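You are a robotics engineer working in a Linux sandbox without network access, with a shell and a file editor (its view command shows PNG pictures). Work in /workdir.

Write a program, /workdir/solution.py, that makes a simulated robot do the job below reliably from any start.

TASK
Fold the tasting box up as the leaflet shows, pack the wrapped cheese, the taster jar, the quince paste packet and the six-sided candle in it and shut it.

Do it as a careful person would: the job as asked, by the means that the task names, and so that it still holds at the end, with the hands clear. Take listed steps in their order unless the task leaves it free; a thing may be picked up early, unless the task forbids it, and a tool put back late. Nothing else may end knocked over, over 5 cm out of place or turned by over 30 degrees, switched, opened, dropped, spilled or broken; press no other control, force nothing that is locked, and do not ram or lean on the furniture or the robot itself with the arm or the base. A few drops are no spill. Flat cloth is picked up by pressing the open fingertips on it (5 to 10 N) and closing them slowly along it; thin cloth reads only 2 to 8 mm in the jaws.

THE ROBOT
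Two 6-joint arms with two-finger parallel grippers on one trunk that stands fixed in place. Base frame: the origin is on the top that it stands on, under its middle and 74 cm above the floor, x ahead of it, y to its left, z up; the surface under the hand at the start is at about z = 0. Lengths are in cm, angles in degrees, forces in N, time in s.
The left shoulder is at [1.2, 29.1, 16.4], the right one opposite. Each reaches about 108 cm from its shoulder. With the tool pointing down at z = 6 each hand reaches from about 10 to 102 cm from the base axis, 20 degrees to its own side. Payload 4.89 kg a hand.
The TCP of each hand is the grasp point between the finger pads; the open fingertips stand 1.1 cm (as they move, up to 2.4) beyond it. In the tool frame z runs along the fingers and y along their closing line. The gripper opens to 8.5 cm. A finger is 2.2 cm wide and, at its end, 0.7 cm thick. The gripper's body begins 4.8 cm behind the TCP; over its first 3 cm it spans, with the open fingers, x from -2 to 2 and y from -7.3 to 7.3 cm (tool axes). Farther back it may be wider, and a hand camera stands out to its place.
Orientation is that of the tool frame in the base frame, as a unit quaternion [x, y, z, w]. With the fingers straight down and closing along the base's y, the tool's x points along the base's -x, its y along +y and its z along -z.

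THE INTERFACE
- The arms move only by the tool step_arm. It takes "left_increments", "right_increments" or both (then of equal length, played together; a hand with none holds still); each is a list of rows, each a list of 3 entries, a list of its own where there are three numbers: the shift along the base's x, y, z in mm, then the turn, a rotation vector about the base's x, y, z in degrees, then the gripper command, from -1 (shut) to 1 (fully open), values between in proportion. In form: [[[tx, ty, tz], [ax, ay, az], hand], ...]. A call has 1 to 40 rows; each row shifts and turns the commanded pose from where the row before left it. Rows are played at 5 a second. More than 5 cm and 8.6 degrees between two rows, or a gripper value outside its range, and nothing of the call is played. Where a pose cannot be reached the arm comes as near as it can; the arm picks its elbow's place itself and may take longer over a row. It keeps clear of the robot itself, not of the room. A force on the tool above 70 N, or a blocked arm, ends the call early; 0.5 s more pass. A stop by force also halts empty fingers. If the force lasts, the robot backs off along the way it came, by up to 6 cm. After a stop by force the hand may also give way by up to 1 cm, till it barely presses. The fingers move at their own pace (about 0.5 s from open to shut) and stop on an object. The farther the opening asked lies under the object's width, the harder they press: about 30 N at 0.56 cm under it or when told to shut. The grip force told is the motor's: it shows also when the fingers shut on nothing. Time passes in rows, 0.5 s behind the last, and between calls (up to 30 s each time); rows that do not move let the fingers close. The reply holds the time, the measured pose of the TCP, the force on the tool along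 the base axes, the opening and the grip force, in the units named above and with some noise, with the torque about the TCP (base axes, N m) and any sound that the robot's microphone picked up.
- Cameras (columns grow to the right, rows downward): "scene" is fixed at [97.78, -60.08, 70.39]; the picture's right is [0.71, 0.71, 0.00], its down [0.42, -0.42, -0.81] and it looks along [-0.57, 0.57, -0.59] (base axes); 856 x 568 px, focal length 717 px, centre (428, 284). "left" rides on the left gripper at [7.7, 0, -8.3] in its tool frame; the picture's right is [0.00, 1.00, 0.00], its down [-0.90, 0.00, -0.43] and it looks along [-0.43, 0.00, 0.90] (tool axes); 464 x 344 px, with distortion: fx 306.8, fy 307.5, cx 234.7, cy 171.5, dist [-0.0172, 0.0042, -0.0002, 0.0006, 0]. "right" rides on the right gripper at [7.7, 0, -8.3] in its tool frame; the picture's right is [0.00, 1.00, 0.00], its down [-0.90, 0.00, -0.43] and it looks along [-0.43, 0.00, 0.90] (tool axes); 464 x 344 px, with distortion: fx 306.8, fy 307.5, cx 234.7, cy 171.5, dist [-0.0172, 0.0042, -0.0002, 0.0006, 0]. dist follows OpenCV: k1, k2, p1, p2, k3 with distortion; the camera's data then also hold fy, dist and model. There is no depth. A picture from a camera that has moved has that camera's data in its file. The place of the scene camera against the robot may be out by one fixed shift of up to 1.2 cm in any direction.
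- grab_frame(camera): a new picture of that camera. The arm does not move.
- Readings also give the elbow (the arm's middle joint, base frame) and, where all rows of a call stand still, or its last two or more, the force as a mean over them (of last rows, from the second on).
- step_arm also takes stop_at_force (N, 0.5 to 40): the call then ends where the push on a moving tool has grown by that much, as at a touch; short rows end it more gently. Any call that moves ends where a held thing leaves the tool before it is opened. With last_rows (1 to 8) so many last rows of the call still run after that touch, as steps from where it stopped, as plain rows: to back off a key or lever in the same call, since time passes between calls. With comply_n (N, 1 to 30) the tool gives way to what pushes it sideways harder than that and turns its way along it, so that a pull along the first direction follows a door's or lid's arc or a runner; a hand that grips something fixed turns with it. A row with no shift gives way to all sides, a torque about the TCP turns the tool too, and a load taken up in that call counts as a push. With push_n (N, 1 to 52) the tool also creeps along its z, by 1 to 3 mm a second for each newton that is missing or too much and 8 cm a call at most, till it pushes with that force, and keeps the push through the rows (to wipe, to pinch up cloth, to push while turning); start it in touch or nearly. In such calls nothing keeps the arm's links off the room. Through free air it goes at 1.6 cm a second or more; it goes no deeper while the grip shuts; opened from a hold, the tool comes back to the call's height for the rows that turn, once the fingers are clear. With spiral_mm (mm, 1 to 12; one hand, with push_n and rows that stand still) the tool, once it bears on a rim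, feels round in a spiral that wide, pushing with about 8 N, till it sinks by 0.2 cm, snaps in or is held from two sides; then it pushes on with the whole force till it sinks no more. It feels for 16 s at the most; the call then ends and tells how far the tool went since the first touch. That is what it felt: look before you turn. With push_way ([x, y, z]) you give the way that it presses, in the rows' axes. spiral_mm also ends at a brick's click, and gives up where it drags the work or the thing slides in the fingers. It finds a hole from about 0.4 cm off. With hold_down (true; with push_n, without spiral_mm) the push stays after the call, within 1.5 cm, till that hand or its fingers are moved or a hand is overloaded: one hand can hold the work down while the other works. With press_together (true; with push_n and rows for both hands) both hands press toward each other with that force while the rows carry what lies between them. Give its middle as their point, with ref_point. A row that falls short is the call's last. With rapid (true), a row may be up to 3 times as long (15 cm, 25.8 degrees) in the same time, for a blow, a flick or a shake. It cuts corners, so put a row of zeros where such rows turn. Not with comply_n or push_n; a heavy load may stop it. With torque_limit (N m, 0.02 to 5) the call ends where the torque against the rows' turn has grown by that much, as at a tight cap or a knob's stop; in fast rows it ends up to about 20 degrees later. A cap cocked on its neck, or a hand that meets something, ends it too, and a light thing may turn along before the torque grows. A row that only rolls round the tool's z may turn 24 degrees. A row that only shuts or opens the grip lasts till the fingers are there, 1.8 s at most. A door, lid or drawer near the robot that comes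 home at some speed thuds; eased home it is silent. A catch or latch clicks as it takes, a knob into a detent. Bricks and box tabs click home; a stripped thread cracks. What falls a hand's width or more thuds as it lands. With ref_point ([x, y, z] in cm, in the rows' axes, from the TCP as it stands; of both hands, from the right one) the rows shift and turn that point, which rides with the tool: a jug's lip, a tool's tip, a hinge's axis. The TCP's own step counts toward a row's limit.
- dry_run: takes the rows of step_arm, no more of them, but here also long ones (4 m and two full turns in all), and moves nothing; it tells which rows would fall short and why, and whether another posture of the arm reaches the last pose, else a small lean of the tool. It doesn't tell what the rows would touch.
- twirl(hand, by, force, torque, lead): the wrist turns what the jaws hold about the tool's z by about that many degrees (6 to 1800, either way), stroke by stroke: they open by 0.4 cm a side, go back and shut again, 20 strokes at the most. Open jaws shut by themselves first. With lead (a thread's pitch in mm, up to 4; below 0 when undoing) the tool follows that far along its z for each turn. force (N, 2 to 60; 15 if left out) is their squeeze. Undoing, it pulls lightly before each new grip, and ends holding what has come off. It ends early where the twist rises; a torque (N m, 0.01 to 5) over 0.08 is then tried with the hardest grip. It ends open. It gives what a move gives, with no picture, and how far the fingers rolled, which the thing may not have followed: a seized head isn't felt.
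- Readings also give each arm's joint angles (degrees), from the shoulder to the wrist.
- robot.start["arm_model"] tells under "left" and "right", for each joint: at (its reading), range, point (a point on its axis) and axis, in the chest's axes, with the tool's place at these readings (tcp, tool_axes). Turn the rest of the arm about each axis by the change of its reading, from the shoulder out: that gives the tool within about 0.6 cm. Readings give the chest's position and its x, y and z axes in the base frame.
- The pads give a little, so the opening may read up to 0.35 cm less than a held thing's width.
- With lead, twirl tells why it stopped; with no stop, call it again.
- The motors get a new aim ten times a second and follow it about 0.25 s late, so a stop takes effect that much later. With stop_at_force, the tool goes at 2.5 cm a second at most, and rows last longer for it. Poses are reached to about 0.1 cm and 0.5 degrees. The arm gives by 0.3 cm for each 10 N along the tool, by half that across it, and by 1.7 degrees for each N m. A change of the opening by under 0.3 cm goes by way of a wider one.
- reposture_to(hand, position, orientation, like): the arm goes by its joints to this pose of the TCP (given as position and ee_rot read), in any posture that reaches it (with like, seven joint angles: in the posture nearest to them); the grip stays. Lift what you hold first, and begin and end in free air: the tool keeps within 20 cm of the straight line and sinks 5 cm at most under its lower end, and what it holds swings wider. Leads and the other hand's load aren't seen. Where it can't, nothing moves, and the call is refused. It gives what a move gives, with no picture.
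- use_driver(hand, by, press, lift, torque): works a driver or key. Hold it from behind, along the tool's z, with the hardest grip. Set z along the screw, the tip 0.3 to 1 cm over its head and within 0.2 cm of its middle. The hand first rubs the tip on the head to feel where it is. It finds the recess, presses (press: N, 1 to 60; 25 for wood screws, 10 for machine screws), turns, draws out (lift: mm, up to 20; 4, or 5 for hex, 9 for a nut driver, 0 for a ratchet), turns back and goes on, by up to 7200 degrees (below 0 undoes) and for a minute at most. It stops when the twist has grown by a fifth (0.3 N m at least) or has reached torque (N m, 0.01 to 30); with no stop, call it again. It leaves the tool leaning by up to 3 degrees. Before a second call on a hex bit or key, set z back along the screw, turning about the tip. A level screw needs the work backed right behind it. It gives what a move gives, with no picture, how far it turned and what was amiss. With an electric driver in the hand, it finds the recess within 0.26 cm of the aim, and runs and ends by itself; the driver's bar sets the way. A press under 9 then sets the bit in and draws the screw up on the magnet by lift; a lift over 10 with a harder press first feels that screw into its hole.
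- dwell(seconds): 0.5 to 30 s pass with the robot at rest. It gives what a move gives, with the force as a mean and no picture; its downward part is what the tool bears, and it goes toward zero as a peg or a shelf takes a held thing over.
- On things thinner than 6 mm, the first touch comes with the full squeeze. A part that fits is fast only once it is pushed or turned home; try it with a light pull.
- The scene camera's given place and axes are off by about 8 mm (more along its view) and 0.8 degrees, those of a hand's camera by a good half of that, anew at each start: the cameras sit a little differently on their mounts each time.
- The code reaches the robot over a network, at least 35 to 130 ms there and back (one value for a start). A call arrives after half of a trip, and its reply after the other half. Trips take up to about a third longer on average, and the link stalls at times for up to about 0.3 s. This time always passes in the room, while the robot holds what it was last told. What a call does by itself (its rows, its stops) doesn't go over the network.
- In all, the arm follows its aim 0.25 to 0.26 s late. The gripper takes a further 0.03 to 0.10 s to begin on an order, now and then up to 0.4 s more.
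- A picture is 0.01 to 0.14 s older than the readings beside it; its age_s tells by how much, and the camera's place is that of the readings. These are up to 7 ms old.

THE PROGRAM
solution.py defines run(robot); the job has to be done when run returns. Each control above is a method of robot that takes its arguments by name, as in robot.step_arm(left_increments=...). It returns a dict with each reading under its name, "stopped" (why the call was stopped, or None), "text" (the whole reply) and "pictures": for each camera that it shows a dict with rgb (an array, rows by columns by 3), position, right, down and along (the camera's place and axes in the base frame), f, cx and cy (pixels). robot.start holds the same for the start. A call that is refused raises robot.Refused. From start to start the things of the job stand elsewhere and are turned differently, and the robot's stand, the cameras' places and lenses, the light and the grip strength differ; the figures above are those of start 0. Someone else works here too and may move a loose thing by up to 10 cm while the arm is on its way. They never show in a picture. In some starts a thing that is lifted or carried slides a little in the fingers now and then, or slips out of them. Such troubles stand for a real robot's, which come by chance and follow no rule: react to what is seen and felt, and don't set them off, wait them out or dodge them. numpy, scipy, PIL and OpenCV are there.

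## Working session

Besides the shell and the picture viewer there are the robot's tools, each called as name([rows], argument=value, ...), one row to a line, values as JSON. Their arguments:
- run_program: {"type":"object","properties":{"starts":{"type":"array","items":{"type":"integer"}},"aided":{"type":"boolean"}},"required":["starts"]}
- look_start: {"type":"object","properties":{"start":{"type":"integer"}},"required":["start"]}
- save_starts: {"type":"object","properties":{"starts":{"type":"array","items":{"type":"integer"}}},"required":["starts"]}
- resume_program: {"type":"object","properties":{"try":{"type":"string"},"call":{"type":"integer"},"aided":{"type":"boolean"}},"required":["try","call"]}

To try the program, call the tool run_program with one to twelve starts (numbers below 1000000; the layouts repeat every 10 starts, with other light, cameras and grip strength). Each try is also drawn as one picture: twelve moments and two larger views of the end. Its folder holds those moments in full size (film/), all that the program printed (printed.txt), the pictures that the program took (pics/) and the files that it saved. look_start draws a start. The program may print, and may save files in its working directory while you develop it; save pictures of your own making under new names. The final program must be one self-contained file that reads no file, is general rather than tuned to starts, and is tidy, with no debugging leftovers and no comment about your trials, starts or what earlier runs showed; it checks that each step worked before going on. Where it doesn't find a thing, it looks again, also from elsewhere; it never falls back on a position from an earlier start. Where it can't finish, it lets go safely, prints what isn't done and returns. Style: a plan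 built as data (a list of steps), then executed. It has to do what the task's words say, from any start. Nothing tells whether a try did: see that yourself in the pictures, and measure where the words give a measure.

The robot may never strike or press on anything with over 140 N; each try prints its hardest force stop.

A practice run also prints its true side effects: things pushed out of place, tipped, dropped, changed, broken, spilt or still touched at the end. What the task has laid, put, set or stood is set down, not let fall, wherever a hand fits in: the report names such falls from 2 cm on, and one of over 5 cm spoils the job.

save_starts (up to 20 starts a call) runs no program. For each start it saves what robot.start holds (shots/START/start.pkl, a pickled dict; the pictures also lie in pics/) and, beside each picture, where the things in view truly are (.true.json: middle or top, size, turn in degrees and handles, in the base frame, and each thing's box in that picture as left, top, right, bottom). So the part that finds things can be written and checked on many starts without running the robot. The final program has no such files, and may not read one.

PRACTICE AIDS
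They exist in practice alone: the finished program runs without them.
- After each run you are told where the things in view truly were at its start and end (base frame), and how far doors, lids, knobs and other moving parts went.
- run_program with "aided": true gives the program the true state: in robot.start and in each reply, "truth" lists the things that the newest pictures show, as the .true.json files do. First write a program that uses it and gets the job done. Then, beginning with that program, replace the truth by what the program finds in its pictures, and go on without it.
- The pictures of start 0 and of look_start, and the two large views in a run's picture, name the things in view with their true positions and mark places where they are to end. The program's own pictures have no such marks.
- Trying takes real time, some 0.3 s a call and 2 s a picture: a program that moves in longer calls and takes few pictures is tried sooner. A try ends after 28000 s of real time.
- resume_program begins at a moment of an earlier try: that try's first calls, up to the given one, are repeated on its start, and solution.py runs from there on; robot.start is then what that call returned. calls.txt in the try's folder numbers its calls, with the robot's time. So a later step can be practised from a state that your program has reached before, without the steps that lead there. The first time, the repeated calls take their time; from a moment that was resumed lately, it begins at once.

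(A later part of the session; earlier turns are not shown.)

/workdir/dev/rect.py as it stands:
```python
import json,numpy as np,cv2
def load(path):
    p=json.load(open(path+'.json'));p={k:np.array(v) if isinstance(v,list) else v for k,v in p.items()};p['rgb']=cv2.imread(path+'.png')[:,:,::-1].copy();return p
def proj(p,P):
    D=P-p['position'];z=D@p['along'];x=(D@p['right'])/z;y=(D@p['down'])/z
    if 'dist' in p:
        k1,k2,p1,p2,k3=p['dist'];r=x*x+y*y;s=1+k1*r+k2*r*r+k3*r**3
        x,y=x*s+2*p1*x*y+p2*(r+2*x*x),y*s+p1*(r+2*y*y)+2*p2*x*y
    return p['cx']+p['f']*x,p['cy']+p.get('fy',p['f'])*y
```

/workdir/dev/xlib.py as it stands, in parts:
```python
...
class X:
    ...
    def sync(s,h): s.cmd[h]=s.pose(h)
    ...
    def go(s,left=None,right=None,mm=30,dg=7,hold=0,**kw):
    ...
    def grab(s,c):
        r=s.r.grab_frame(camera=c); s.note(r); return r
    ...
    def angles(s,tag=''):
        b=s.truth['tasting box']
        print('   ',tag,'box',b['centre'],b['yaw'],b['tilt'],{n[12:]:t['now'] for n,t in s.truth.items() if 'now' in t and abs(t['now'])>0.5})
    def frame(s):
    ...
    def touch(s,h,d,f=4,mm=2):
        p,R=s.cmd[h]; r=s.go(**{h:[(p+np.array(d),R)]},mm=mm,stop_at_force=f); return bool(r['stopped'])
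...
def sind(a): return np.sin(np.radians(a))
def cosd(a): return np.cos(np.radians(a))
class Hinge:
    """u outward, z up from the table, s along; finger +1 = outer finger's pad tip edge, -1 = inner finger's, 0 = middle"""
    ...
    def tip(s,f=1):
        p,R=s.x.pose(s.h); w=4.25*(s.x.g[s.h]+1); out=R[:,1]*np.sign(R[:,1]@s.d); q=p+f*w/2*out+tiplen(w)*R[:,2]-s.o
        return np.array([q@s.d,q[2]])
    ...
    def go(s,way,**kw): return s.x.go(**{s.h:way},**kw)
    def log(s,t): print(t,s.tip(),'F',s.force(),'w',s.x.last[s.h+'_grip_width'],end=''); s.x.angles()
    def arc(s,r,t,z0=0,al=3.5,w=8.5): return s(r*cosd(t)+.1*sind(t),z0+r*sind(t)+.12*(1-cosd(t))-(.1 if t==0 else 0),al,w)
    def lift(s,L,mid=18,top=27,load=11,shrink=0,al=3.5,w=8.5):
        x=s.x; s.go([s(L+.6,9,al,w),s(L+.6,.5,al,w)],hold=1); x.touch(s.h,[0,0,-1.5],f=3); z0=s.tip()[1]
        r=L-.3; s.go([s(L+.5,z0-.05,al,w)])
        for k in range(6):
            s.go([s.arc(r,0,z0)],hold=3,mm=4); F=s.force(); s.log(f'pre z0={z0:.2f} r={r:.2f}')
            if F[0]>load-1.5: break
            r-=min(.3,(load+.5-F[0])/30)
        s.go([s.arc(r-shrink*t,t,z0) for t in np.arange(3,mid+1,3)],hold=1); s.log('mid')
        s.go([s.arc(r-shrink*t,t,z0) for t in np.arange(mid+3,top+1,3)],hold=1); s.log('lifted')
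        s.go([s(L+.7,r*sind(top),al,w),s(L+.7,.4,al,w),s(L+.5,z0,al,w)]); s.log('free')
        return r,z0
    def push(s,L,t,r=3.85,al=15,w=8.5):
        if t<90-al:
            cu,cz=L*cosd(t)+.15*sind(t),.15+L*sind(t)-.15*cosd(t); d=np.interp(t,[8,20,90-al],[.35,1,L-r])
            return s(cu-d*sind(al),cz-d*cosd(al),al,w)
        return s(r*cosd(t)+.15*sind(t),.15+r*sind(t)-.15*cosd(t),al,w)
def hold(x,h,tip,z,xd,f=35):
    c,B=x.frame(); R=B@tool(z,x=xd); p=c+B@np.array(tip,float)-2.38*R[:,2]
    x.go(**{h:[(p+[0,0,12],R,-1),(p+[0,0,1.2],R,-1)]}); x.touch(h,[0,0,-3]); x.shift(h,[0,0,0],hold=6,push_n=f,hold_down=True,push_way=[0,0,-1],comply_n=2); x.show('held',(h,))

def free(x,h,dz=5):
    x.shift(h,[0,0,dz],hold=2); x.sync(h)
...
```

run_program(starts=[5], aided=true)

```text
start 5: the program ran to its end; ended at 71 s after 34 calls; force stops 0; side effects: tasting box is still touched; picture: runs/019_start5/film.png
truly, at the start (base frame, cm): tasting box middle [48.5, -5.1, 0.2], turned 3.0 degrees; wrapped cheese middle [56.2, -30.7, 1.4], turned 122.0 degrees; tasting box inside top [48.5, -4.9, 0.3], turned 3.0 degrees; taster jar middle [33.1, -33.2, 1.6], turned -99.0 degrees; quince paste packet middle [25.3, -18.0, 1.2], turned -149.0 degrees; six-sided candle middle [61.3, 30.1, 1.3], turned 149.0 degrees; tasting box right front ear middle [61.0, -16.6, 0.2], turned to -0.0 degrees (shut 90.0, open 0.0); tasting box inner wall middle [49.6, -23.3, 0.2], turned to -0.0 degrees (shut 90.0, open 0.0); tasting box wall top middle [49.4, -20.4, 0.2], turned to -0.0 degrees (shut 90.0, open 0.0); tasting box front wall middle [49.2, -17.4, 0.2], turned to -0.0 degrees (shut 90.0, open 0.0); tasting box right lid wing middle [57.8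, 20.0, 0.2], turned to 0.0 degrees (shut 90.0, open 0.0); tasting box lid middle [47.1, 19.0, 0.2], turned to 0.0 degrees (shut 90.0, open 0.0); tasting box right back ear middle [59.6, 7.8, 0.2], turned to 0.0 degrees (shut 90.0, open 0.0); tasting box back wall middle [47.8, 7.2, 0.2], turned to -0.0 degrees (shut 90.0, open 0.0); tasting box right side middle [60.3, -4.4, 0.2], turned to 0.0 degrees (shut 90.0, open 0.0); tasting box lid flap middle [46.4, 30.3, 0.2], turned to 0.0 degrees (shut 90.0, open 0.0)
truly, at the end (base frame, cm): tasting box middle [47.4, -4.4, 0.1], turned 2.0 degrees; wrapped cheese middle [56.2, -30.7, 1.4], turned 122.0 degrees; tasting box inside top [47.4, -4.2, 0.3], turned 2.0 degrees; taster jar middle [33.1, -33.2, 1.6], turned -99.0 degrees; six-sided candle middle [61.3, 30.1, 1.3], turned 149.0 degrees; tasting box right side middle [57.1, -4.1, 2.7], turned to 76.0 degrees (shut 90.0, open 0.0); tasting box back wall middle [46.9, 7.9, 0.2], turned to 0.2 degrees (shut 90.0, open 0.0); tasting box right front ear middle [58.0, -16.3, 2.6], turned to -8.7 degrees (shut 90.0, open 0.0); tasting box left side middle [35.6, -4.8, 0.2], turned to 1.9 degrees (shut 90.0, open 0.0); tasting box right back ear middle [57.1, 8.2, 2.6], turned to -8.7 degrees (shut 90.0, open 0.0); tasting box front wall middle [47.8, -16.7, 0.2], turned to 0.0 degrees (shut 90.0, open 0.0); tasting box left back ear middle [35.1, 7.4, 0.2], turned to 0.1 degrees (shut 90.0, open 0.0); tasting box wall top middle [47.9, -19.7, 0.2], turned to -0.0 degrees (shut 90.0, open 0.0); tasting box inner wall middle [48.0, -22.7, 0.2], turned to -0.0 degrees (shut 90.0, open 0.0); tasting box left front ear middle [36.0, -17.1, 0.2], turned to 0.0 degrees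 (shut 90.0, open 0.0); tasting box lid middle [46.5, 19.7, 0.2], turned to -0.2 degrees (shut 90.0, open 0.0)
truly, parts that move: tasting box right front ear turns from 90 (shut) to 0 (open) degrees: -0 at the start, -22.7 to -0 on the way, -8.7 at the end; tasting box inner wall turns from 90 (shut) to 0 (open) degrees: -0 at the start, -0 to -0 on the way, -0 at the end; tasting box wall top turns from 90 (shut) to 0 (open) degrees: -0 at the start, -0 to -0 on the way, -0 at the end; tasting box front wall turns from 90 (shut) to 0 (open) degrees: -0 at the start, -0 to -0 on the way, 0 at the end; tasting box right lid wing turns from 90 (shut) to 0 (open) degrees: 0 at the start, 0 to 0.2 on the way, 0.2 at the end; tasting box lid turns from 90 (shut) to 0 (open) degrees: 0 at the start, -0.2 to 0 on the way, -0.2 at the end; tasting box right back ear turns from 90 (shut) to 0 (open) degrees: 0 at the start, -22.6 to 0.1 on the way, -8.7 at the end; tasting box back wall turns from 90 (shut) to 0 (open) degrees: -0 at the start, -0 to 0.2 on the way, 0.2 at the end
down t=6.1 l: [47.3  16.92  2.67] e[-0.05  0.05  0.19] F[-1.9  0.6  3.5] w0.0 r: [ 48.85 -12.08   2.69] e[-0.02  0.01  0.21] F[-1.9 -1.3  5.9] w0.0
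dragged t=8.3 l: [46.47 17.94  2.66] e[ 0.17 -0.06  0.18] F[ 2.  -3.7 10.1] w0.0 r: [ 46.49 -11.1    2.66] e[ 0.19 -0.1   0.18] F[ 2.9 -2.3  8.4] w0.0
     box [47.4, -4.4, 0.2] 2.0 0 {}
     box [47.4, -4.4, 0.2] 2.0 0 {}
held t=20.0 l: [47.3  -0.99  2.33] e[ 0.03  0.05 -0.17] F[-1.2  0.1 37. ] w0.0
pre z0=0.02 r=5.00 [ 5.24 -0.  ] F [11.19  4.1 ] w 8.58     box [47.4, -4.4, 0.2] 2.0 0 {}
mid [5.   1.39] F [ 9.1 -3. ] w 8.58     box [47.4, -4.4, 0.1] 2.0 0 {'left side': 15.0}
lifted [4.47 2.26] F [-0.1  0. ] w 8.52     box [47.4, -4.4, 0.2] 2.0 0 {}
free [5.81 0.03] F [0.21 1.2 ] w 8.52     box [47.4, -4.4, 0.2] 2.0 0 {}
30 [4.3  2.45] F [ 0.68 -0.1 ] w 8.52     box [47.4, -4.4, 0.1] 2.0 0 {'left side': 1.8}
70 [1.45 3.71] F [0.07 0.2 ] w 8.52     box [47.4, -4.4, 0.1] 2.0 0 {'left side': 1.8}
over [-3.63  1.55] F [ 0.1 -0.1] w 8.52     box [47.4, -4.4, 0.1] 2.0 0 {'left side': 1.8}
rest [3.06 7.95] F [ 0.13 -0.2 ] w 8.52     box [47.4, -4.4, 0.1] 2.0 0 {'left side': 1.8}
pre z0=0.03 r=5.00 [5.31 0.01] F [10.41  2.  ] w 8.56     box [47.4, -4.4, 0.1] 2.0 0 {'left side': 1.8}
mid [4.98 1.51] F [10.13 -2.3 ] w 8.56     box [47.4, -4.4, 0.1] 2.0 0 {'right side': 16.6, 'left side': 1.8}
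lifted [4.68 2.28] F [ 9.95 -1.3 ] w 8.56     box [47.4, -4.4, 0.1] 2.0 0 {'right side': 25.4, 'left side': 1.8}
free [5.74 0.04] F [-0.39 -0.3 ] w 8.52     box [47.4, -4.4, 0.1] 2.0 0 {'right side': 6.5, 'left side': 1.8}
30 [4.36 2.4 ] F [ 5.24 -3.3 ] w 8.52     box [47.4, -4.4, 0.1] 2.0 0 {'right side': 34.0, 'left side': 1.8}
70 [1.55 3.78] F [5.28 1.9 ] w 8.52     box [47.4, -4.4, 0.1] 2.0 0 {'right side': 69.8, 'left side': 1.8}
over [-3.17  2.33] F [ 8.03 11.9 ] w 8.61     box [47.4, -4.4, 0.1] 2.0 0 {'right front ear': -22.7, 'right back ear': -22.6, 'right side': 145.2, 'left side': 1.9}
rest [2.99 7.99] F [-0.28  0.1 ] w 8.5     box [47.4, -4.4, 0.1] 2.0 0 {'right front ear': -8.7, 'right back ear': -8.7, 'right side': 76.0, 'left side': 1.9}
```

```bash
cd /workdir
cat > dev/top.py <<'EOF'
import sys; sys.path.insert(0,'dev')
from rect import *
half=np.array([(0,-20.9),(8.6,-20.9),(8.9,-15.6),(9.15,-15.05),(13,-15.05),(14.1,-13.3),(14.4,-9.3),(14.4,9.3),(14.1,13.3),(13,15.05),(8.7,15.2),(11.5,16.5),(13.2,20),(13.2,30.4),(8.7,32.2),(8.2,33.3),(7,37.6),(0,37.6)])
out=np.vstack([half,half[::-1]*[-1,1]])
ims=[];s=3.6
for k in range(10):
    p=load(f'shots/{k}/pics/000_scene'); T={}
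    for c in ('scene','left','right'):
        t=json.load(open(f'shots/{k}/pics/000_{c}.true.json')); t=t.get('things',t) if isinstance(t,dict) else t
        for o in t: T[o['name']]=o
    Y,X=np.meshgrid(65-np.arange(int(130*s))/s,75-np.arange(int(105*s))/s)
    u,v=proj(p,np.stack([X,Y,0*X],-1)); im=cv2.remap(p['rgb'],u.astype('f4'),v.astype('f4'),cv2.INTER_LINEAR)
    px=lambda q:np.int32(np.stack([(65-q[...,1])*s,(75-q[...,0])*s],-1))
    b=T['tasting box']; a=np.radians(b['yaw']); R=np.array([[np.cos(a),-np.sin(a)],[np.sin(a),np.cos(a)]])
    cv2.polylines(im,[px(out@R.T+b['centre'][:2])],True,(255,255,0),1)
    for c,r in (((0,0),6),((6,42),7.5),((6,-42),7.5)): cv2.circle(im,px(np.array(c,float)),int(r*s),(255,0,0),1)
    for n,o in T.items():
        if not n.startswith('tasting box') and 'centre' in o: cv2.circle(im,px(np.array(o['centre'][:2])),int(2.6*s),(0,255,0),1)
    cv2.putText(im,str(k),(5,25),0,.9,(255,255,255),2); ims.append(im)
ims+=[ims[0]*0]*2
cv2.imwrite('v/a.png',np.vstack([np.hstack(ims[i:i+4]) for i in (0,4,8)])[:,:,::-1])
EOF
python dev/top.py
```

```text
(no output)
```

View /workdir/v/a.png

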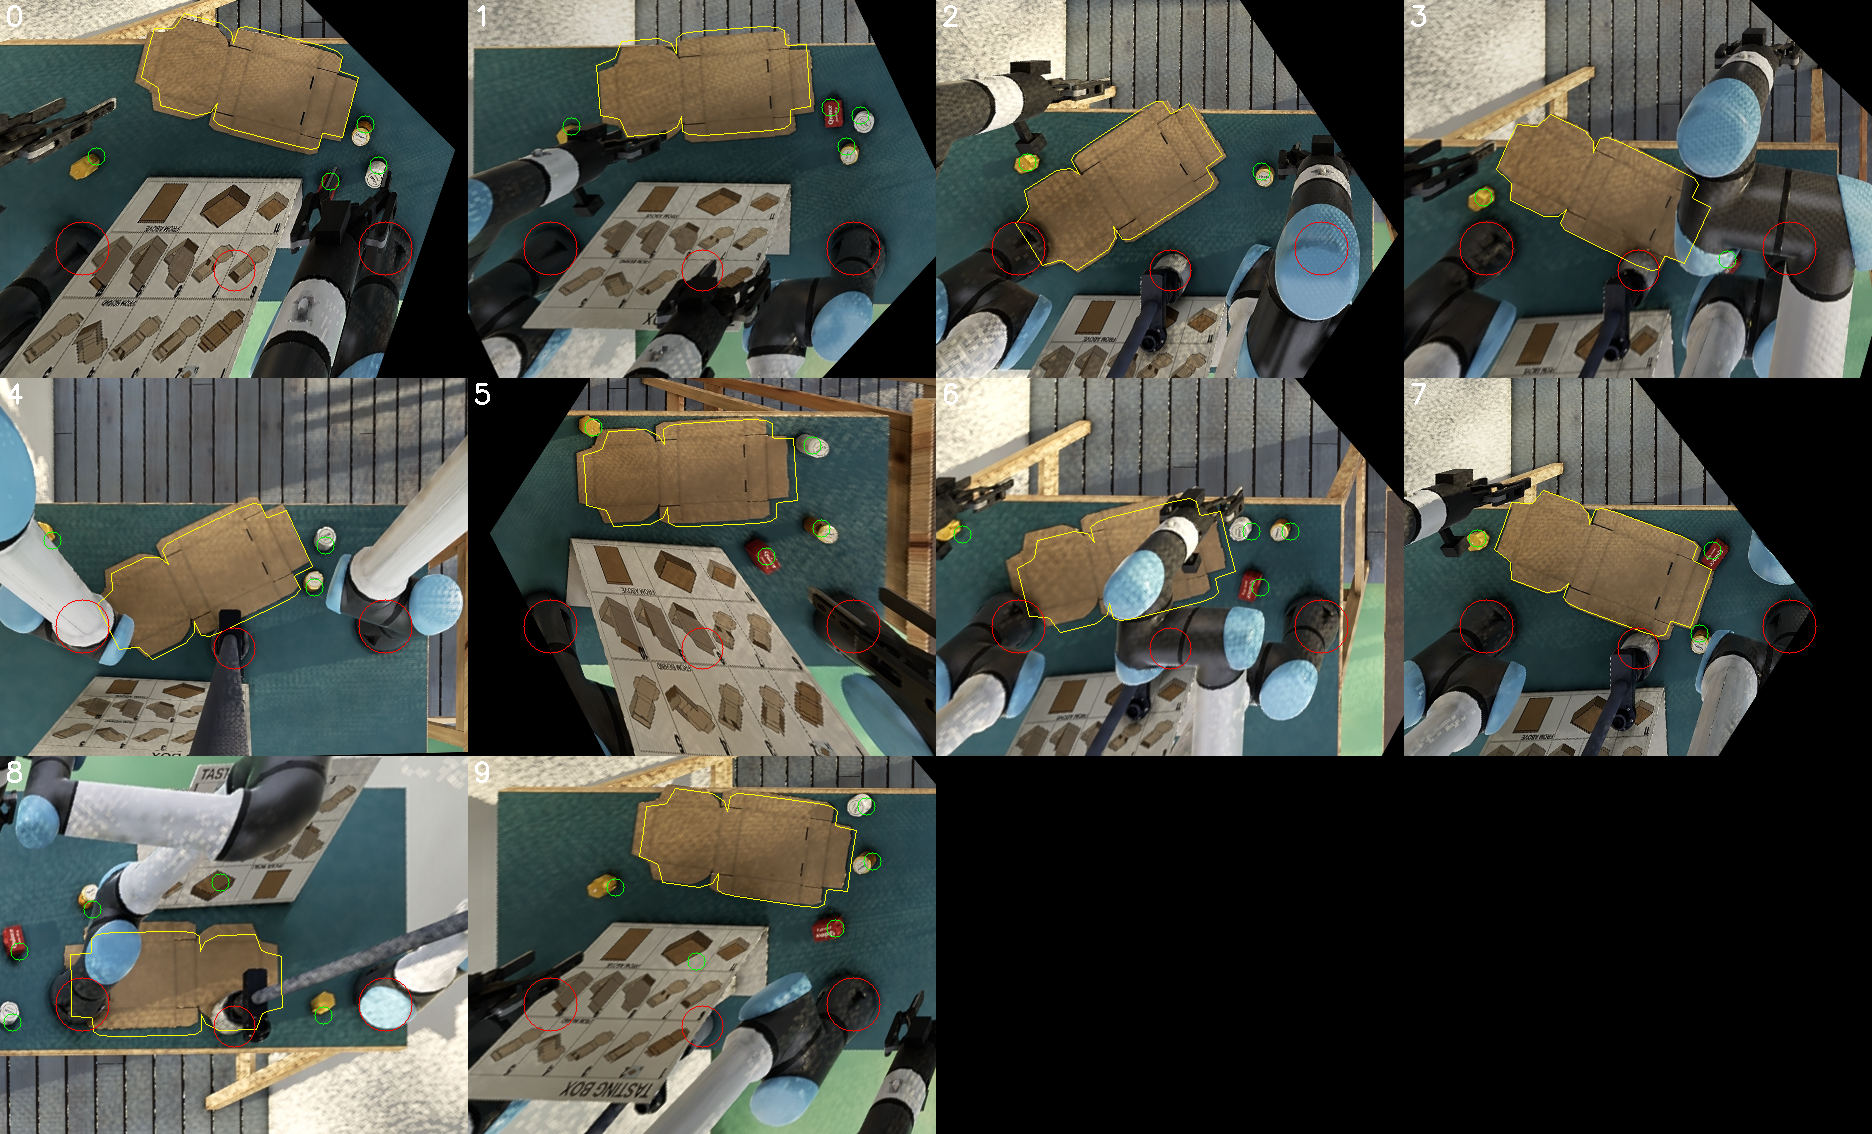

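```bash
cd /workdir; cat > dev/e15.py <<'EOF'
def wall(x,h,sg,y,cam,top=160):
    H=Hinge(x,h,[9.12*sg,y],[sg,0],cam)
    r,z0=H.lift(5.3,load=17,pre=.5); r+=.15
    H.go([H.arc(r,0,z0)],mm=5,hold=2); H.log('0')
    H.go([H.arc(r,t,z0) for t in range(3,31,3)],hold=1); H.log('30')
    H.go([H.arc(np.interp(t,[30,70],[r,3.85]),t,z0,al=np.interp(t,[30,60],[3.5,15])) for t in range(33,71,4)]+[H.push(5.3,t) for t in range(75,top+1,5)],hold=2); H.log('over')
    H.go([H.push(5.3,t) for t in range(top,60,-10)]+[H(3,8,5)],hold=1); H.log('rest')
def ears(x,h,end):
    for sg in (1,-1):
        H=Hinge(x,h,[9.12*sg,9.3*end],[sg,0],[0,end])
        def ear(p,r=3.4,w=6.5):
            h=1.1*abs(sind(p))+.5*abs(cosd(p))+.15
            return H(-r*sind(p)+h*cosd(p)+.45,2.3,0,w,-1,along=r*cosd(p)+h*sind(p))
        a=ear(-60); H.go([(a[0]+[0,0,7],a[1],a[2]),a],hold=1)
        H.go([ear(p) for p in range(-60,151,10)],hold=1); H.log('ear')
        H.go([H(.15,2.3,0,2.6,1,along=-3.4)],hold=2,mm=8); H.log('support')
        H.go([H(1.5,2.3,0,6.5,1,along=-3.4)],hold=2); H.go([H(1.5,9,0,6.5,1,along=-3.4)],hold=1); H.log('ear rest')
def run(robot):
    x=X(robot)
    wall(x,'right',-1,-4.5,[0,-1])
    ears(x,'right',-1)
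    x.grab('scene')
    H=Hinge(x,'right',[0,-9.7],[0,-1],[-1,0])
    r,z0=H.lift(11.1,mid=21,top=33,load=12,shrink=.009)
    H.go([H.arc(r+.1,0,z0)],mm=5,hold=2); H.log('0')
    for t0 in (0,15,30,45):
        H.go([H.arc(r+.1-.012*t-.03*max(0,t-25),t,z0,al=3.5+t/4) for t in range(t0+3,t0+16,3)],hold=1); H.log(f'{t0+15}')
    x.grab('scene')
EOF
sed -i 's/def lift(s,L,mid=18,top=27,load=11,/def lift(s,L,mid=18,top=27,load=11,pre=.3,/; s/r=L-.3; s.go/r=L-pre; s.go/' dev/xlib.py
cat dev/xlib.py dev/e15.py > solution.py; tail -2 runs/019_start5/calls.txt
```

```text
33 71.0 s step_arm
34 71.1 s grab_frame
```

resume_program(try="019_start5", call=34, aided=true)

```text
start 5: the program ran to its end; ended at 152 s after 40 calls; force stops 0; side effects: tasting box is still touched; tasting box inner is still touched; picture: runs/020_start5/film.png
truly, at the start (base frame, cm): tasting box middle [48.5, -5.1, 0.2], turned 3.0 degrees; wrapped cheese middle [56.2, -30.7, 1.4], turned 122.0 degrees; tasting box inside top [48.5, -4.9, 0.3], turned 3.0 degrees; taster jar middle [33.1, -33.2, 1.6], turned -99.0 degrees; quince paste packet middle [25.3, -18.0, 1.2], turned -149.0 degrees; six-sided candle middle [61.3, 30.1, 1.3], turned 149.0 degrees; tasting box right front ear middle [61.0, -16.6, 0.2], turned to -0.0 degrees (shut 90.0, open 0.0); tasting box inner wall middle [49.6, -23.3, 0.2], turned to -0.0 degrees (shut 90.0, open 0.0); tasting box wall top middle [49.4, -20.4, 0.2], turned to -0.0 degrees (shut 90.0, open 0.0); tasting box front wall middle [49.2, -17.4, 0.2], turned to -0.0 degrees (shut 90.0, open 0.0); tasting box right lid wing middle [57.8, 20.0, 0.2], turned to 0.0 degrees (shut 90.0, open 0.0); tasting box lid middle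 [47.1, 19.0, 0.2], turned to 0.0 degrees (shut 90.0, open 0.0); tasting box right back ear middle [59.6, 7.8, 0.2], turned to 0.0 degrees (shut 90.0, open 0.0); tasting box back wall middle [47.8, 7.2, 0.2], turned to -0.0 degrees (shut 90.0, open 0.0); tasting box right side middle [60.3, -4.4, 0.2], turned to 0.0 degrees (shut 90.0, open 0.0); tasting box lid flap middle [46.4, 30.3, 0.2], turned to 0.0 degrees (shut 90.0, open 0.0)
truly, at the end (base frame, cm): tasting box middle [47.6, -4.3, 0.1], turned 3.0 degrees; wrapped cheese middle [56.2, -30.7, 1.4], turned 122.0 degrees; tasting box inside top [47.6, -4.1, 0.3], turned 3.0 degrees; taster jar middle [33.1, -33.2, 1.6], turned -99.0 degrees; quince paste packet middle [27.0, -19.7, 1.2], turned -150.0 degrees; six-sided candle middle [61.3, 30.1, 1.3], turned 149.0 degrees; tasting box inner wall middle [48.4, -18.7, 5.7], turned to 13.5 degrees (shut 90.0, open 0.0); tasting box wall top middle [48.4, -18.8, 2.8], turned to 53.8 degrees (shut 90.0, open 0.0); tasting box front wall middle [48.3, -16.4, 1.3], turned to 25.6 degrees (shut 90.0, open 0.0); tasting box back wall middle [47.0, 8.0, 0.2], turned to 0.3 degrees (shut 90.0, open 0.0); tasting box right front ear middle [55.1, -13.6, 3.4], turned to 83.9 degrees (shut 90.0, open 0.0); tasting box left front ear middle [41.2, -14.3, 3.4], turned to 83.1 degrees (shut 90.0, open 0.0); tasting box right side middle [57.4, -3.8, 2.7], turned to 76.2 degrees (shut 90.0, open 0.0); tasting box left side middle [37.8, -4.8, 2.7], turned to 75.8 degrees (shut 90.0, open 0.0); tasting box right back ear middle [57.2, 8.4, 2.6], turned to -8.6 degrees (shut 90.0, open 0.0); tasting box left back ear middle [36.8, 7.3, 2.6], turned to -8.7 degrees (shut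 90.0, open 0.0)
truly, parts that move: tasting box right front ear turns from 90 (shut) to 0 (open) degrees: -0 at the start, -22.7 to 152.8 on the way, 83.9 at the end; tasting box inner wall turns from 90 (shut) to 0 (open) degrees: -0 at the start, -1.6 to 14.4 on the way, 13.5 at the end; tasting box wall top turns from 90 (shut) to 0 (open) degrees: -0 at the start, -0 to 53.8 on the way, 53.8 at the end; tasting box front wall turns from 90 (shut) to 0 (open) degrees: -0 at the start, -0 to 25.6 on the way, 25.6 at the end; tasting box right lid wing turns from 90 (shut) to 0 (open) degrees: 0 at the start, 0 to 0.2 on the way, 0.2 at the end; tasting box lid turns from 90 (shut) to 0 (open) degrees: 0 at the start, -0.3 to 0 on the way, -0.3 at the end; tasting box right back ear turns from 90 (shut) to 0 (open) degrees: 0 at the start, -22.6 to 0.1 on the way, -8.6 at the end; tasting box back wall turns from 90 (shut) to 0 (open) degrees: -0 at the start, -0 to 0.3 on the way, 0.3 at the end
 8.52     box [47.7, -4.4, 0.1] 3.0 0 {'right side': 76.3, 'right front ear': 83.9, 'left side': 75.8, 'right back ear': -8.6, 'left back ear': -8.7, 'left front ear': 83.1}
pre z0=0.02 r=10.51 [10.93  0.02] F [12.12  2.9 ] w 8.56     box [47.7, -4.3, 0.1] 3.0 0 {'right side': 76.3, 'right front ear': 83.9, 'left side': 75.8, 'right back ear': -8.6, 'left back ear': -8.7, 'left front ear': 83.1}
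mid [9.92 3.77] F [8.86 3.5 ] w 8.56     box [47.7, -4.3, 0.1] 3.0 0 {'right side': 76.3, 'right front ear': 83.9, 'left side': 75.8, 'right back ear': -8.6, 'front wall': 7.5, 'left back ear': -8.7, 'wall top': 13.5, 'inner wall': 12.9, 'left front ear': 83.1}
lifted [8.75 5.64] F [5.83 2.6 ] w 8.56     box [47.6, -4.3, 0.1] 3.0 0 {'right side': 76.3, 'right front ear': 83.9, 'left side': 75.8, 'right back ear': -8.6, 'front wall': 14.4, 'left back ear': -8.7, 'wall top': 21.3, 'inner wall': 14.4, 'left front ear': 83.1}
free [11.63  0.02] F [-0.21  1.6 ] w 8.53     box [47.6, -4.3, 0.1] 3.0 0 {'right side': 76.3, 'right front ear': 83.9, 'left side': 75.8, 'right back ear': -8.6, 'front wall': 0.7, 'left back ear': -8.7, 'wall top': 3.4, 'inner wall': -1.6, 'left front ear': 83.1}
0 [10.9   0.01] F [7.  4.2] w 8.54     box [47.6, -4.3, 0.1] 3.0 0 {'right side': 76.3, 'right front ear': 83.9, 'left side': 75.8, 'right back ear': -8.6, 'front wall': 0.7, 'left back ear': -8.7, 'wall top': 3.4, 'inner wall': -1.6, 'left front ear': 83.1}
15 [10.28  2.72] F [6.25 0.7 ] w 8.54     box [47.6, -4.3, 0.1] 3.0 0 {'right side': 76.3, 'right front ear': 83.9, 'left side': 75.8, 'right back ear': -8.6, 'front wall': 5.4, 'left back ear': -8.7, 'wall top': 14.3, 'inner wall': 7.5, 'left front ear': 83.1}
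30 [9.   5.13] F [5.68 1.9 ] w 8.54     box [47.6, -4.3, 0.1] 3.0 0 {'right side': 76.3, 'right front ear': 83.9, 'left side': 75.8, 'right back ear': -8.6, 'front wall': 14.2, 'left back ear': -8.7, 'wall top': 20.6, 'inner wall': 12.7, 'left front ear': 83.1}
45 [6.89 6.74] F [3.41 1.4 ] w 8.52     box [47.6, -4.3, 0.1] 3.0 0 {'right side': 76.3, 'right front ear': 83.9, 'left side': 75.8, 'right back ear': -8.6, 'front wall': 18.3, 'left back ear': -8.7, 'wall top': 39.1, 'inner wall': 13.8, 'left front ear': 83.1}
60 [4.59 7.74] F [2.64 1.  ] w 8.52     box [47.6, -4.3, 0.1] 3.0 0 {'right side': 76.2, 'right front ear': 83.9, 'left side': 75.8, 'right back ear': -8.6, 'front wall': 25.6, 'left back ear': -8.7, 'wall top': 53.8, 'inner wall': 13.5, 'left front ear': 83.1}
```

```bash
cd /workdir; grep -E "^(pre|mid|lifted|0 |30 |over)" runs/020_start5/printed.txt | head -7 | cut -c1-150; python - <<'EOF'
s=open('dev/xlib.py').read()
s=s.replace("""print('   ',tag,'box',b['centre'],b['yaw'],b['tilt'],{n[12:]:t['now'] for n,t in s.truth.items() if 'now' in t and abs(t['now'])>0.5})""",
"""now={''.join(w[0] for w in n[12:].split())if len(n)>15 else n[12:]:round(t['now']) for n,t in s.truth.items() if 'now' in t}; old=getattr(s,'old',{}); s.old=now
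        print(' ',tag,*b['centre'][:2],b['yaw'],b['tilt'],*[f'{n}={v}' for n,v in now.items() if old.get(n,0)!=v])""")
open('dev/xlib.py','w').write(s)
EOF
cat > dev/e16.py <<'EOF'
def run(robot):
    x=X(robot); x.grab('scene')
    H=Hinge(x,'right',[0,-9.7],[0,-1],[-1,0])
    for u,z,al in ((3.8,5.8,22),(2,6.2,25),(-.4,6.6,25)):
        H.go([H(u,z,al)],mm=6,hold=1); H.log('up')
    x.grab('scene')
    H.go([H(4,8,25),H(10,10,30),H(11,6,40,4.1)],hold=1); H.log('out'); x.sync('right')
    H.go([H(7,7.5,40,4.1,-1),H(2,8.3,40,4.1,-1)],mm=8,hold=1); H.log('in')
    def roll(p,r=3.4):
        hu,hz=np.interp(p,[0,90,180],[0,-.2,-.62]),5.45
        iu,iz=hu-r*sind(p)+.15*cosd(p),hz+r*cosd(p)+.15*sind(p); al=np.interp(p,[60,90,135,170],[40,25,10,0])
        return H(iu,iz,al,4.1 if p<60 else (.17-iu)/cosd(al),-1)
    for p0,p1 in ((20,60),(60,90),(90,120),(120,150),(150,170),(170,180)):
        H.go([roll(p) for p in range(p0+5,p1+1,5)],hold=2); H.log(f'roll {p1}')
        if p1 in (90,150): x.grab('scene')
    H.go([H(-.3,2.05,0,0,0)],hold=4); H.log('squeeze'); print(x.last['right_grasp_force'])
    H.go([H(-.3,2.05,0,4,0)],hold=3); H.log('open')
    H.go([H(-.3,14,0,4,0)],hold=1); H.log('away'); x.grab('scene'); x.grab('right')
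EOF
cat dev/xlib.py dev/e16.py > solution.py; tail -1 runs/020_start5/calls.txt
```

```text
pre z0=0.01 r=4.80 [ 5.22 -0.  ] F [14.19  5.6 ] w 8.56     box [47.4, -4.4, 0.1] 2.0 0 {'right side': 76.0, 'right front ear': -8.7, 'left side': 1.8
pre z0=0.01 r=4.69 [ 5.18 -0.  ] F [15.46  5.5 ] w 8.56     box [47.4, -4.4, 0.1] 2.0 0 {'right side': 76.0, 'right front ear': -8.7, 'left side': 1.7
pre z0=0.01 r=4.62 [5.07 0.01] F [14.62  4.  ] w 8.56     box [47.5, -4.4, 0.1] 3.0 0 {'right side': 76.0, 'right front ear': -8.7, 'left side': 1.8, 
pre z0=0.01 r=4.53 [ 5.06 -0.  ] F [15.15  6.5 ] w 8.56     box [47.5, -4.4, 0.1] 3.0 0 {'right side': 76.0, 'right front ear': -8.7, 'left side': 1.7
pre z0=0.01 r=4.45 [ 4.99 -0.01] F [17.36  6.9 ] w 8.56     box [47.6, -4.4, 0.1] 3.0 0 {'right side': 76.0, 'right front ear': -8.7, 'left side': 1.7
mid [4.73 1.2 ] F [14.98 -0.5 ] w 8.56     box [47.7, -4.3, 0.1] 3.0 0 {'right side': 76.0, 'right front ear': -8.7, 'left side': 15.0, 'right back ea
lifted [4.48 1.92] F [14.78  0.5 ] w 8.56     box [47.7, -4.3, 0.1] 3.0 0 {'right side': 76.0, 'right front ear': -8.7, 'left side': 23.1, 'right back
74 151.5 s grab_frame
```

resume_program(try="020_start5", call=74, aided=true)

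```text
start 5: the program ran to its end; ended at 181 s after 20 calls; force stops 0; side effects: tasting box is still touched; picture: runs/021_start5/film.png
truly, at the start (base frame, cm): tasting box middle [48.5, -5.1, 0.2], turned 3.0 degrees; wrapped cheese middle [56.2, -30.7, 1.4], turned 122.0 degrees; tasting box inside top [48.5, -4.9, 0.3], turned 3.0 degrees; taster jar middle [33.1, -33.2, 1.6], turned -99.0 degrees; quince paste packet middle [25.3, -18.0, 1.2], turned -149.0 degrees; six-sided candle middle [61.3, 30.1, 1.3], turned 149.0 degrees; tasting box right front ear middle [61.0, -16.6, 0.2], turned to -0.0 degrees (shut 90.0, open 0.0); tasting box inner wall middle [49.6, -23.3, 0.2], turned to -0.0 degrees (shut 90.0, open 0.0); tasting box wall top middle [49.4, -20.4, 0.2], turned to -0.0 degrees (shut 90.0, open 0.0); tasting box front wall middle [49.2, -17.4, 0.2], turned to -0.0 degrees (shut 90.0, open 0.0); tasting box right lid wing middle [57.8, 20.0, 0.2], turned to 0.0 degrees (shut 90.0, open 0.0); tasting box lid middle [47.1, 19.0, 0.2], turned to 0.0 degrees (shut 90.0, open 0.0); tasting box right back ear middle [59.6, 7.8, 0.2], turned to 0.0 degrees (shut 90.0, open 0.0); tasting box back wall middle [47.8, 7.2, 0.2], turned to -0.0 degrees (shut 90.0, open 0.0); tasting box right side middle [60.3, -4.4, 0.2], turned to 0.0 degrees (shut 90.0, open 0.0); tasting box lid flap middle [46.4, 30.3, 0.2], turned to 0.0 degrees (shut 90.0, open 0.0)
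truly, at the end (base frame, cm): tasting box middle [47.6, -4.3, 0.1], turned 3.0 degrees; wrapped cheese middle [56.2, -30.7, 1.4], turned 122.0 degrees; tasting box inside top [47.6, -4.2, 0.3], turned 3.0 degrees; taster jar middle [33.1, -33.2, 1.6], turned -99.0 degrees; quince paste packet middle [27.0, -19.7, 1.2], turned -150.0 degrees; six-sided candle middle [61.3, 30.1, 1.3], turned 149.0 degrees; tasting box back wall middle [47.0, 8.0, 0.2], turned to 0.3 degrees (shut 90.0, open 0.0); tasting box right side middle [57.5, -3.8, 2.7], turned to 74.6 degrees (shut 90.0, open 0.0); tasting box left side middle [37.7, -4.9, 2.7], turned to 74.0 degrees (shut 90.0, open 0.0); tasting box inner wall middle [48.4, -18.4, 4.3], turned to 1.5 degrees (shut 90.0, open 0.0); tasting box right back ear middle [57.2, 8.4, 2.6], turned to -8.6 degrees (shut 90.0, open 0.0); tasting box left back ear middle [36.7, 7.3, 2.6], turned to -8.7 degrees (shut 90.0, open 0.0); tasting box left front ear middle [41.1, -14.4, 3.5], turned to 83.1 degrees (shut 90.0, open 0.0); tasting box right front ear middle [55.2, -13.6, 3.5], turned to 83.9 degrees (shut 90.0, open 0.0); tasting box wall top middle [48.4, -19.1, 1.4], turned to 92.3 degrees (shut 90.0, open 0.0); tasting box front wall middle [48.3, -16.6, 0.6], turned to 9.9 degrees (shut 90.0, open 0.0)
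truly, parts that move: tasting box right front ear turns from 90 (shut) to 0 (open) degrees: -0 at the start, -8.7 to 152.8 on the way, 83.9 at the end; tasting box inner wall turns from 90 (shut) to 0 (open) degrees: -0 at the start, -1.6 to 14.4 on the way, 1.5 at the end; tasting box wall top turns from 90 (shut) to 0 (open) degrees: -0 at the start, -0 to 155.9 on the way, 92.3 at the end; tasting box front wall turns from 90 (shut) to 0 (open) degrees: -0 at the start, -0 to 25.7 on the way, 9.9 at the end; tasting box right lid wing turns from 90 (shut) to 0 (open) degrees: 0 at the start, 0 to 0 on the way, 0 at the end; tasting box lid turns from 90 (shut) to 0 (open) degrees: 0 at the start, -0.3 to 0 on the way, -0.3 at the end; tasting box right back ear turns from 90 (shut) to 0 (open) degrees: 0 at the start, -8.7 to 0 on the way, -8.6 at the end; tasting box back wall turns from 90 (shut) to 0 (open) degrees: -0 at the start, -0 to 0.3 on the way, 0.3 at the end
up [3.74 5.95] F [1.94 1.7 ] w 8.5   47.6 -4.3 3.0 0 iw=12 wt=85 fw=11 rfe=84 lfe=83 rs=76 ls=76 rbe=-9 lbe=-9
up [2.02 6.17] F [2.44 0.5 ] w 8.5   47.6 -4.3 3.0 0 iw=11 wt=94 fw=22
up [-0.47  6.54] F [-0.83  0.3 ] w 8.5   47.6 -4.3 3.0 0 iw=0 wt=49 fw=7
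out [10.96  6.03] F [ 0.3 -0.6] w 4.18   47.6 -4.3 3.0 0
in [5.15 5.61] F [1.14 0.7 ] w 4.18   47.6 -4.3 3.0 0 iw=4 wt=75 fw=12
roll 60 [0.19 4.61] F [2.19 0.7 ] w 4.18   47.6 -4.3 3.0 0 iw=8 wt=127 fw=18 rfe=93 lfe=93
roll 90 [0.19 3.86] F [1.43 0.9 ] w 4.18   47.6 -4.3 3.0 0 wt=136 fw=11 rfe=91 lfe=91
roll 120 [0.14 2.92] F [1.92 0.9 ] w 3.67   47.6 -4.3 3.0 0 iw=7 wt=145 fw=10 rfe=97 lfe=97 ls=75
roll 150 [0.2  2.33] F [1.46 1.3 ] w 2.51   47.6 -4.3 3.0 0 iw=6 wt=152 fw=9 rfe=101 lfe=100 rs=75 ls=74
roll 170 [0.1  2.11] F [-0.87  1.1 ] w 1.43   47.6 -4.3 3.0 0 wt=155 fw=6 rfe=99 lfe=99
roll 180 [0.13 2.08] F [-0.35  2.2 ] w 0.99   47.6 -4.3 3.0 0 rfe=100 lfe=100
squeeze [-0.31  2.09] F [1.2 1.5] w 0.01   47.6 -4.3 3.0 0 wt=156 fw=7 rfe=104 lfe=104
33.3
open [1.68 2.07] F [1.03 2.3 ] w 4.0   47.6 -4.3 3.0 0 iw=4 wt=150 fw=3 rfe=93 lfe=93
away [ 1.64 13.9 ] F [0.64 0.6 ] w 4.0   47.6 -4.3 3.0 0 iw=2 wt=92 fw=10 rfe=84 lfe=83
```

```bash
cd /workdir
grep -n grab runs/020_start5/calls.txt; cat > dev/e17.py <<'EOF'
def run(robot):
    x=X(robot); free(x,'left'); x.sync('right'); x.grab('scene')
    hold(x,'left',[0,0,.3],[0,-.67,-.74],[-1,0,0],f=48)
    H=Hinge(x,'right',[0,-9.7],[0,-1],[-1,0]); r=9.5
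    S=lambda t,a,dz=0: H(r*cosd(t),r*sind(t)+dz,0,0,0,along=-a-1.1)
    H.go([S(0,9.3,9),S(0,9.3,.5)],hold=1); x.touch('right',[0,0,-1.5],f=3); z0=H.tip(0)[1]
    a=8.5; H.go([S(0,9.2,z0)])
    for k in range(6):
        H.go([S(0,a,z0-.05)],hold=3,mm=4); F=-np.array(x.last['right_ft_force'])@H.cam; H.log(f'pre {z0:.2f} a={a:.2f} P={F:.1f}')
        if F>6.5: break
        a-=min(.3,(8.5-F)/30)
    for t0 in (0,15,30):
        H.go([S(t,a,z0) for t in range(t0+3,t0+16,3)],hold=1); H.log(f"{t0+15} P={-np.array(x.last['right_ft_force'])@H.cam:.1f}")
    H.go([S(45,10),H(14,6,10,0,0,along=-10),H(13.5,2.5,35,0,0),H(9.5,1.5,40,0,0)],hold=1); H.log('under')
    H.go([H(9*cosd(t)+.6*sind(t),9*sind(t)-.6*cosd(t)+.15,40,np.interp(t,[30,60],[0,4.1]),-1) for t in range(15,91,5)],hold=1); H.log('up')
    x.grab('scene')
    def roll(p,r=3.4):
        hu,hz=np.interp(p,[0,90,180],[0,-.2,-.62]),5.45
        iu,iz=hu-r*sind(p)+.15*cosd(p),hz+r*cosd(p)+.15*sind(p); al=np.interp(p,[60,90,135,170],[40,25,10,0])
        return H(iu,iz,al,4.1 if p<60 else (.17-iu)/cosd(al),-1)
    for p0,p1 in ((0,30),(30,60),(60,90),(90,120),(120,150),(150,170),(170,180)):
        H.go([roll(p) for p in range(p0+5,p1+1,5)],hold=2); H.log(f'roll {p1}')
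        if p1 in (90,150): x.grab('scene')
    H.go([H(-.3,2.05,0,0,0)],hold=4); H.log('squeeze')
    H.go([H(-.3,2.05,0,4,0)],hold=3); H.log('open')
    H.go([H(-.3,14,0,4,0)],hold=1); H.log('away'); x.grab('scene'); x.grab('right')
EOF
cat dev/xlib.py dev/e17.py > solution.py
```

```text
2:2 1.7 s grab_frame
8:8 13.1 s grab_frame
34:34 71.1 s grab_frame
60:60 128.0 s grab_frame
74:74 151.5 s grab_frame
```

resume_program(try="020_start5", call=60, aided=true)

```text
start 5: the program ran to its end; ended at 179 s after 30 calls; force stops 0; side effects: tasting box is still touched; picture: runs/022_start5/film.png
truly, at the start (base frame, cm): tasting box middle [48.5, -5.1, 0.2], turned 3.0 degrees; wrapped cheese middle [56.2, -30.7, 1.4], turned 122.0 degrees; tasting box inside top [48.5, -4.9, 0.3], turned 3.0 degrees; taster jar middle [33.1, -33.2, 1.6], turned -99.0 degrees; quince paste packet middle [25.3, -18.0, 1.2], turned -149.0 degrees; six-sided candle middle [61.3, 30.1, 1.3], turned 149.0 degrees; tasting box right front ear middle [61.0, -16.6, 0.2], turned to -0.0 degrees (shut 90.0, open 0.0); tasting box inner wall middle [49.6, -23.3, 0.2], turned to -0.0 degrees (shut 90.0, open 0.0); tasting box wall top middle [49.4, -20.4, 0.2], turned to -0.0 degrees (shut 90.0, open 0.0); tasting box front wall middle [49.2, -17.4, 0.2], turned to -0.0 degrees (shut 90.0, open 0.0); tasting box right lid wing middle [57.8, 20.0, 0.2], turned to 0.0 degrees (shut 90.0, open 0.0); tasting box lid middle [47.1, 19.0, 0.2], turned to 0.0 degrees (shut 90.0, open 0.0); tasting box right back ear middle [59.6, 7.8, 0.2], turned to 0.0 degrees (shut 90.0, open 0.0); tasting box back wall middle [47.8, 7.2, 0.2], turned to -0.0 degrees (shut 90.0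, open 0.0); tasting box right side middle [60.3, -4.4, 0.2], turned to 0.0 degrees (shut 90.0, open 0.0); tasting box lid flap middle [46.4, 30.3, 0.2], turned to 0.0 degrees (shut 90.0, open 0.0)
truly, at the end (base frame, cm): tasting box middle [47.6, -4.1, 0.1], turned 3.0 degrees; wrapped cheese middle [56.2, -30.7, 1.4], turned 122.0 degrees; tasting box inside top [47.6, -3.9, 0.3], turned 3.0 degrees; taster jar middle [33.1, -33.2, 1.6], turned -99.0 degrees; quince paste packet middle [27.0, -19.7, 1.2], turned -150.0 degrees; six-sided candle middle [61.3, 30.1, 1.3], turned 149.0 degrees; tasting box inner wall middle [48.2, -15.1, 6.5], turned to 67.5 degrees (shut 90.0, open 0.0); tasting box right side middle [57.4, -3.6, 2.7], turned to 76.3 degrees (shut 90.0, open 0.0); tasting box left side middle [37.9, -4.6, 2.7], turned to 75.8 degrees (shut 90.0, open 0.0); tasting box back wall middle [47.0, 8.2, 0.2], turned to 0.4 degrees (shut 90.0, open 0.0); tasting box wall top middle [48.3, -17.2, 4.6], turned to 25.3 degrees (shut 90.0, open 0.0); tasting box front wall middle [48.2, -15.4, 2.2], turned to 51.2 degrees (shut 90.0, open 0.0); tasting box right front ear middle [55.1, -13.4, 3.4], turned to 83.9 degrees (shut 90.0, open 0.0); tasting box left front ear middle [41.2, -14.1, 3.4], turned to 83.1 degrees (shut 90.0, open 0.0); tasting box right back ear middle [57.2, 8.6, 2.6], turned to -8.6 degrees (shut 90.0, open 0.0); tasting box left back ear middle [36.8, 7.6, 2.6], turned to -8.7 degrees (shut 90.0, open 0.0)
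truly, parts that move: tasting box right front ear turns from 90 (shut) to 0 (open) degrees: -0 at the start, -8.7 to 152.8 on the way, 83.9 at the end; tasting box inner wall turns from 90 (shut) to 0 (open) degrees: -0 at the start, -0 to 122.9 on the way, 67.5 at the end; tasting box wall top turns from 90 (shut) to 0 (open) degrees: -0 at the start, -0 to 55.7 on the way, 25.3 at the end; tasting box front wall turns from 90 (shut) to 0 (open) degrees: -0 at the start, -0.1 to 91.3 on the way, 51.2 at the end; tasting box right lid wing turns from 90 (shut) to 0 (open) degrees: 0 at the start, 0 to 0 on the way, 0 at the end; tasting box lid turns from 90 (shut) to 0 (open) degrees: 0 at the start, -0.3 to 0 on the way, -0.2 at the end; tasting box right back ear turns from 90 (shut) to 0 (open) degrees: 0 at the start, -8.7 to 0 on the way, -8.6 at the end; tasting box back wall turns from 90 (shut) to 0 (open) degrees: -0 at the start, -0 to 0.4 on the way, 0.4 at the end
held t=135.6 l: [47.52 -2.62  2.28] e[ 0.01  0.03 -0.08] F[-2.4  0.7 50.4] w0.0
pre 0.02 a=8.50 P=4.7 [ 9.53 -0.01] F [1.04 3.5 ] w 0.0   47.6 -4.3 3.0 0 lfe=83 ls=76 rs=76 rbe=-9 lbe=-9 rfe=84
pre 0.02 a=8.37 P=7.2 [ 9.54 -0.01] F [-1.23  1.9 ] w 0.0   47.6 -4.3 3.0 0
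15 P=5.9 [9.31 2.32] F [-0.39 -1.7 ] w 0.0   47.6 -4.3 3.0 0 fw=12 wt=4 iw=2
30 P=7.5 [8.35 4.61] F [ 1.2 -0.4] w 0.0   47.6 -4.3 3.0 0 fw=25 wt=6 iw=4
45 P=5.6 [6.89 6.66] F [ 2.3 -0.4] w 0.0   47.6 -4.3 3.0 0 fw=40
under [10.27  1.83] F [23.97  7.7 ] w 0.0   47.6 -4.0 3.0 0 fw=0 wt=13 iw=14
up [3.82 6.52] F [1.24 1.1 ] w 4.16   47.6 -4.0 3.0 0 fw=66 wt=10 iw=39
roll 30 [1.5  5.86] F [1.04 2.3 ] w 4.16   47.6 -4.0 3.0 0 lfe=87 ls=75 fw=83 rfe=88
roll 60 [0.26 4.78] F [2.91 4.8 ] w 4.16   47.6 -4.0 3.0 0 lfe=95 fw=91 rfe=94 wt=12 iw=47
roll 90 [0.23 4.42] F [ 1.71 16.9 ] w 4.41   47.6 -4.0 3.0 0 ls=77 rs=77 rfe=92 wt=7 iw=80
STOPPED stopped in row 8 (right hand): the held thing left the tool; the commanded pose is now the measured one
roll 120 [-0.15  4.61] F [0.36 7.7 ] w 3.77   47.6 -4.0 3.0 0 lfe=91 ls=79 rs=79 rfe=91 wt=8 iw=90
roll 150 [-0.32  4.5 ] F [-5.97 60.7 ] w 2.86   47.6 -4.0 3.0 0 lfe=90 ls=81 rs=81 fw=90 rfe=90 wt=13 iw=104
roll 170 [-0.63  4.2 ] F [-16.16  57.4 ] w 2.6   47.6 -4.1 3.0 0 ls=83 rs=83 fw=89 wt=20 iw=110
roll 180 [-0.67  3.66] F [-20.25  44.  ] w 2.18   47.6 -4.1 3.0 0 ls=85 rs=85 wt=32 iw=113
squeeze [-0.57  2.95] F [-6.8 28.4] w 0.93   47.6 -4.1 3.0 0 ls=87 rs=87 fw=91 wt=56 iw=123
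open [1.67 1.87] F [-1.69  1.9 ] w 3.98   47.6 -4.1 3.0 0 fw=89 wt=45 iw=114
away [ 1.75 13.78] F [0.68 0.2 ] w 3.98   47.6 -4.1 3.0 0 lfe=83 ls=76 rs=76 fw=51 rfe=84 wt=25 iw=68
```

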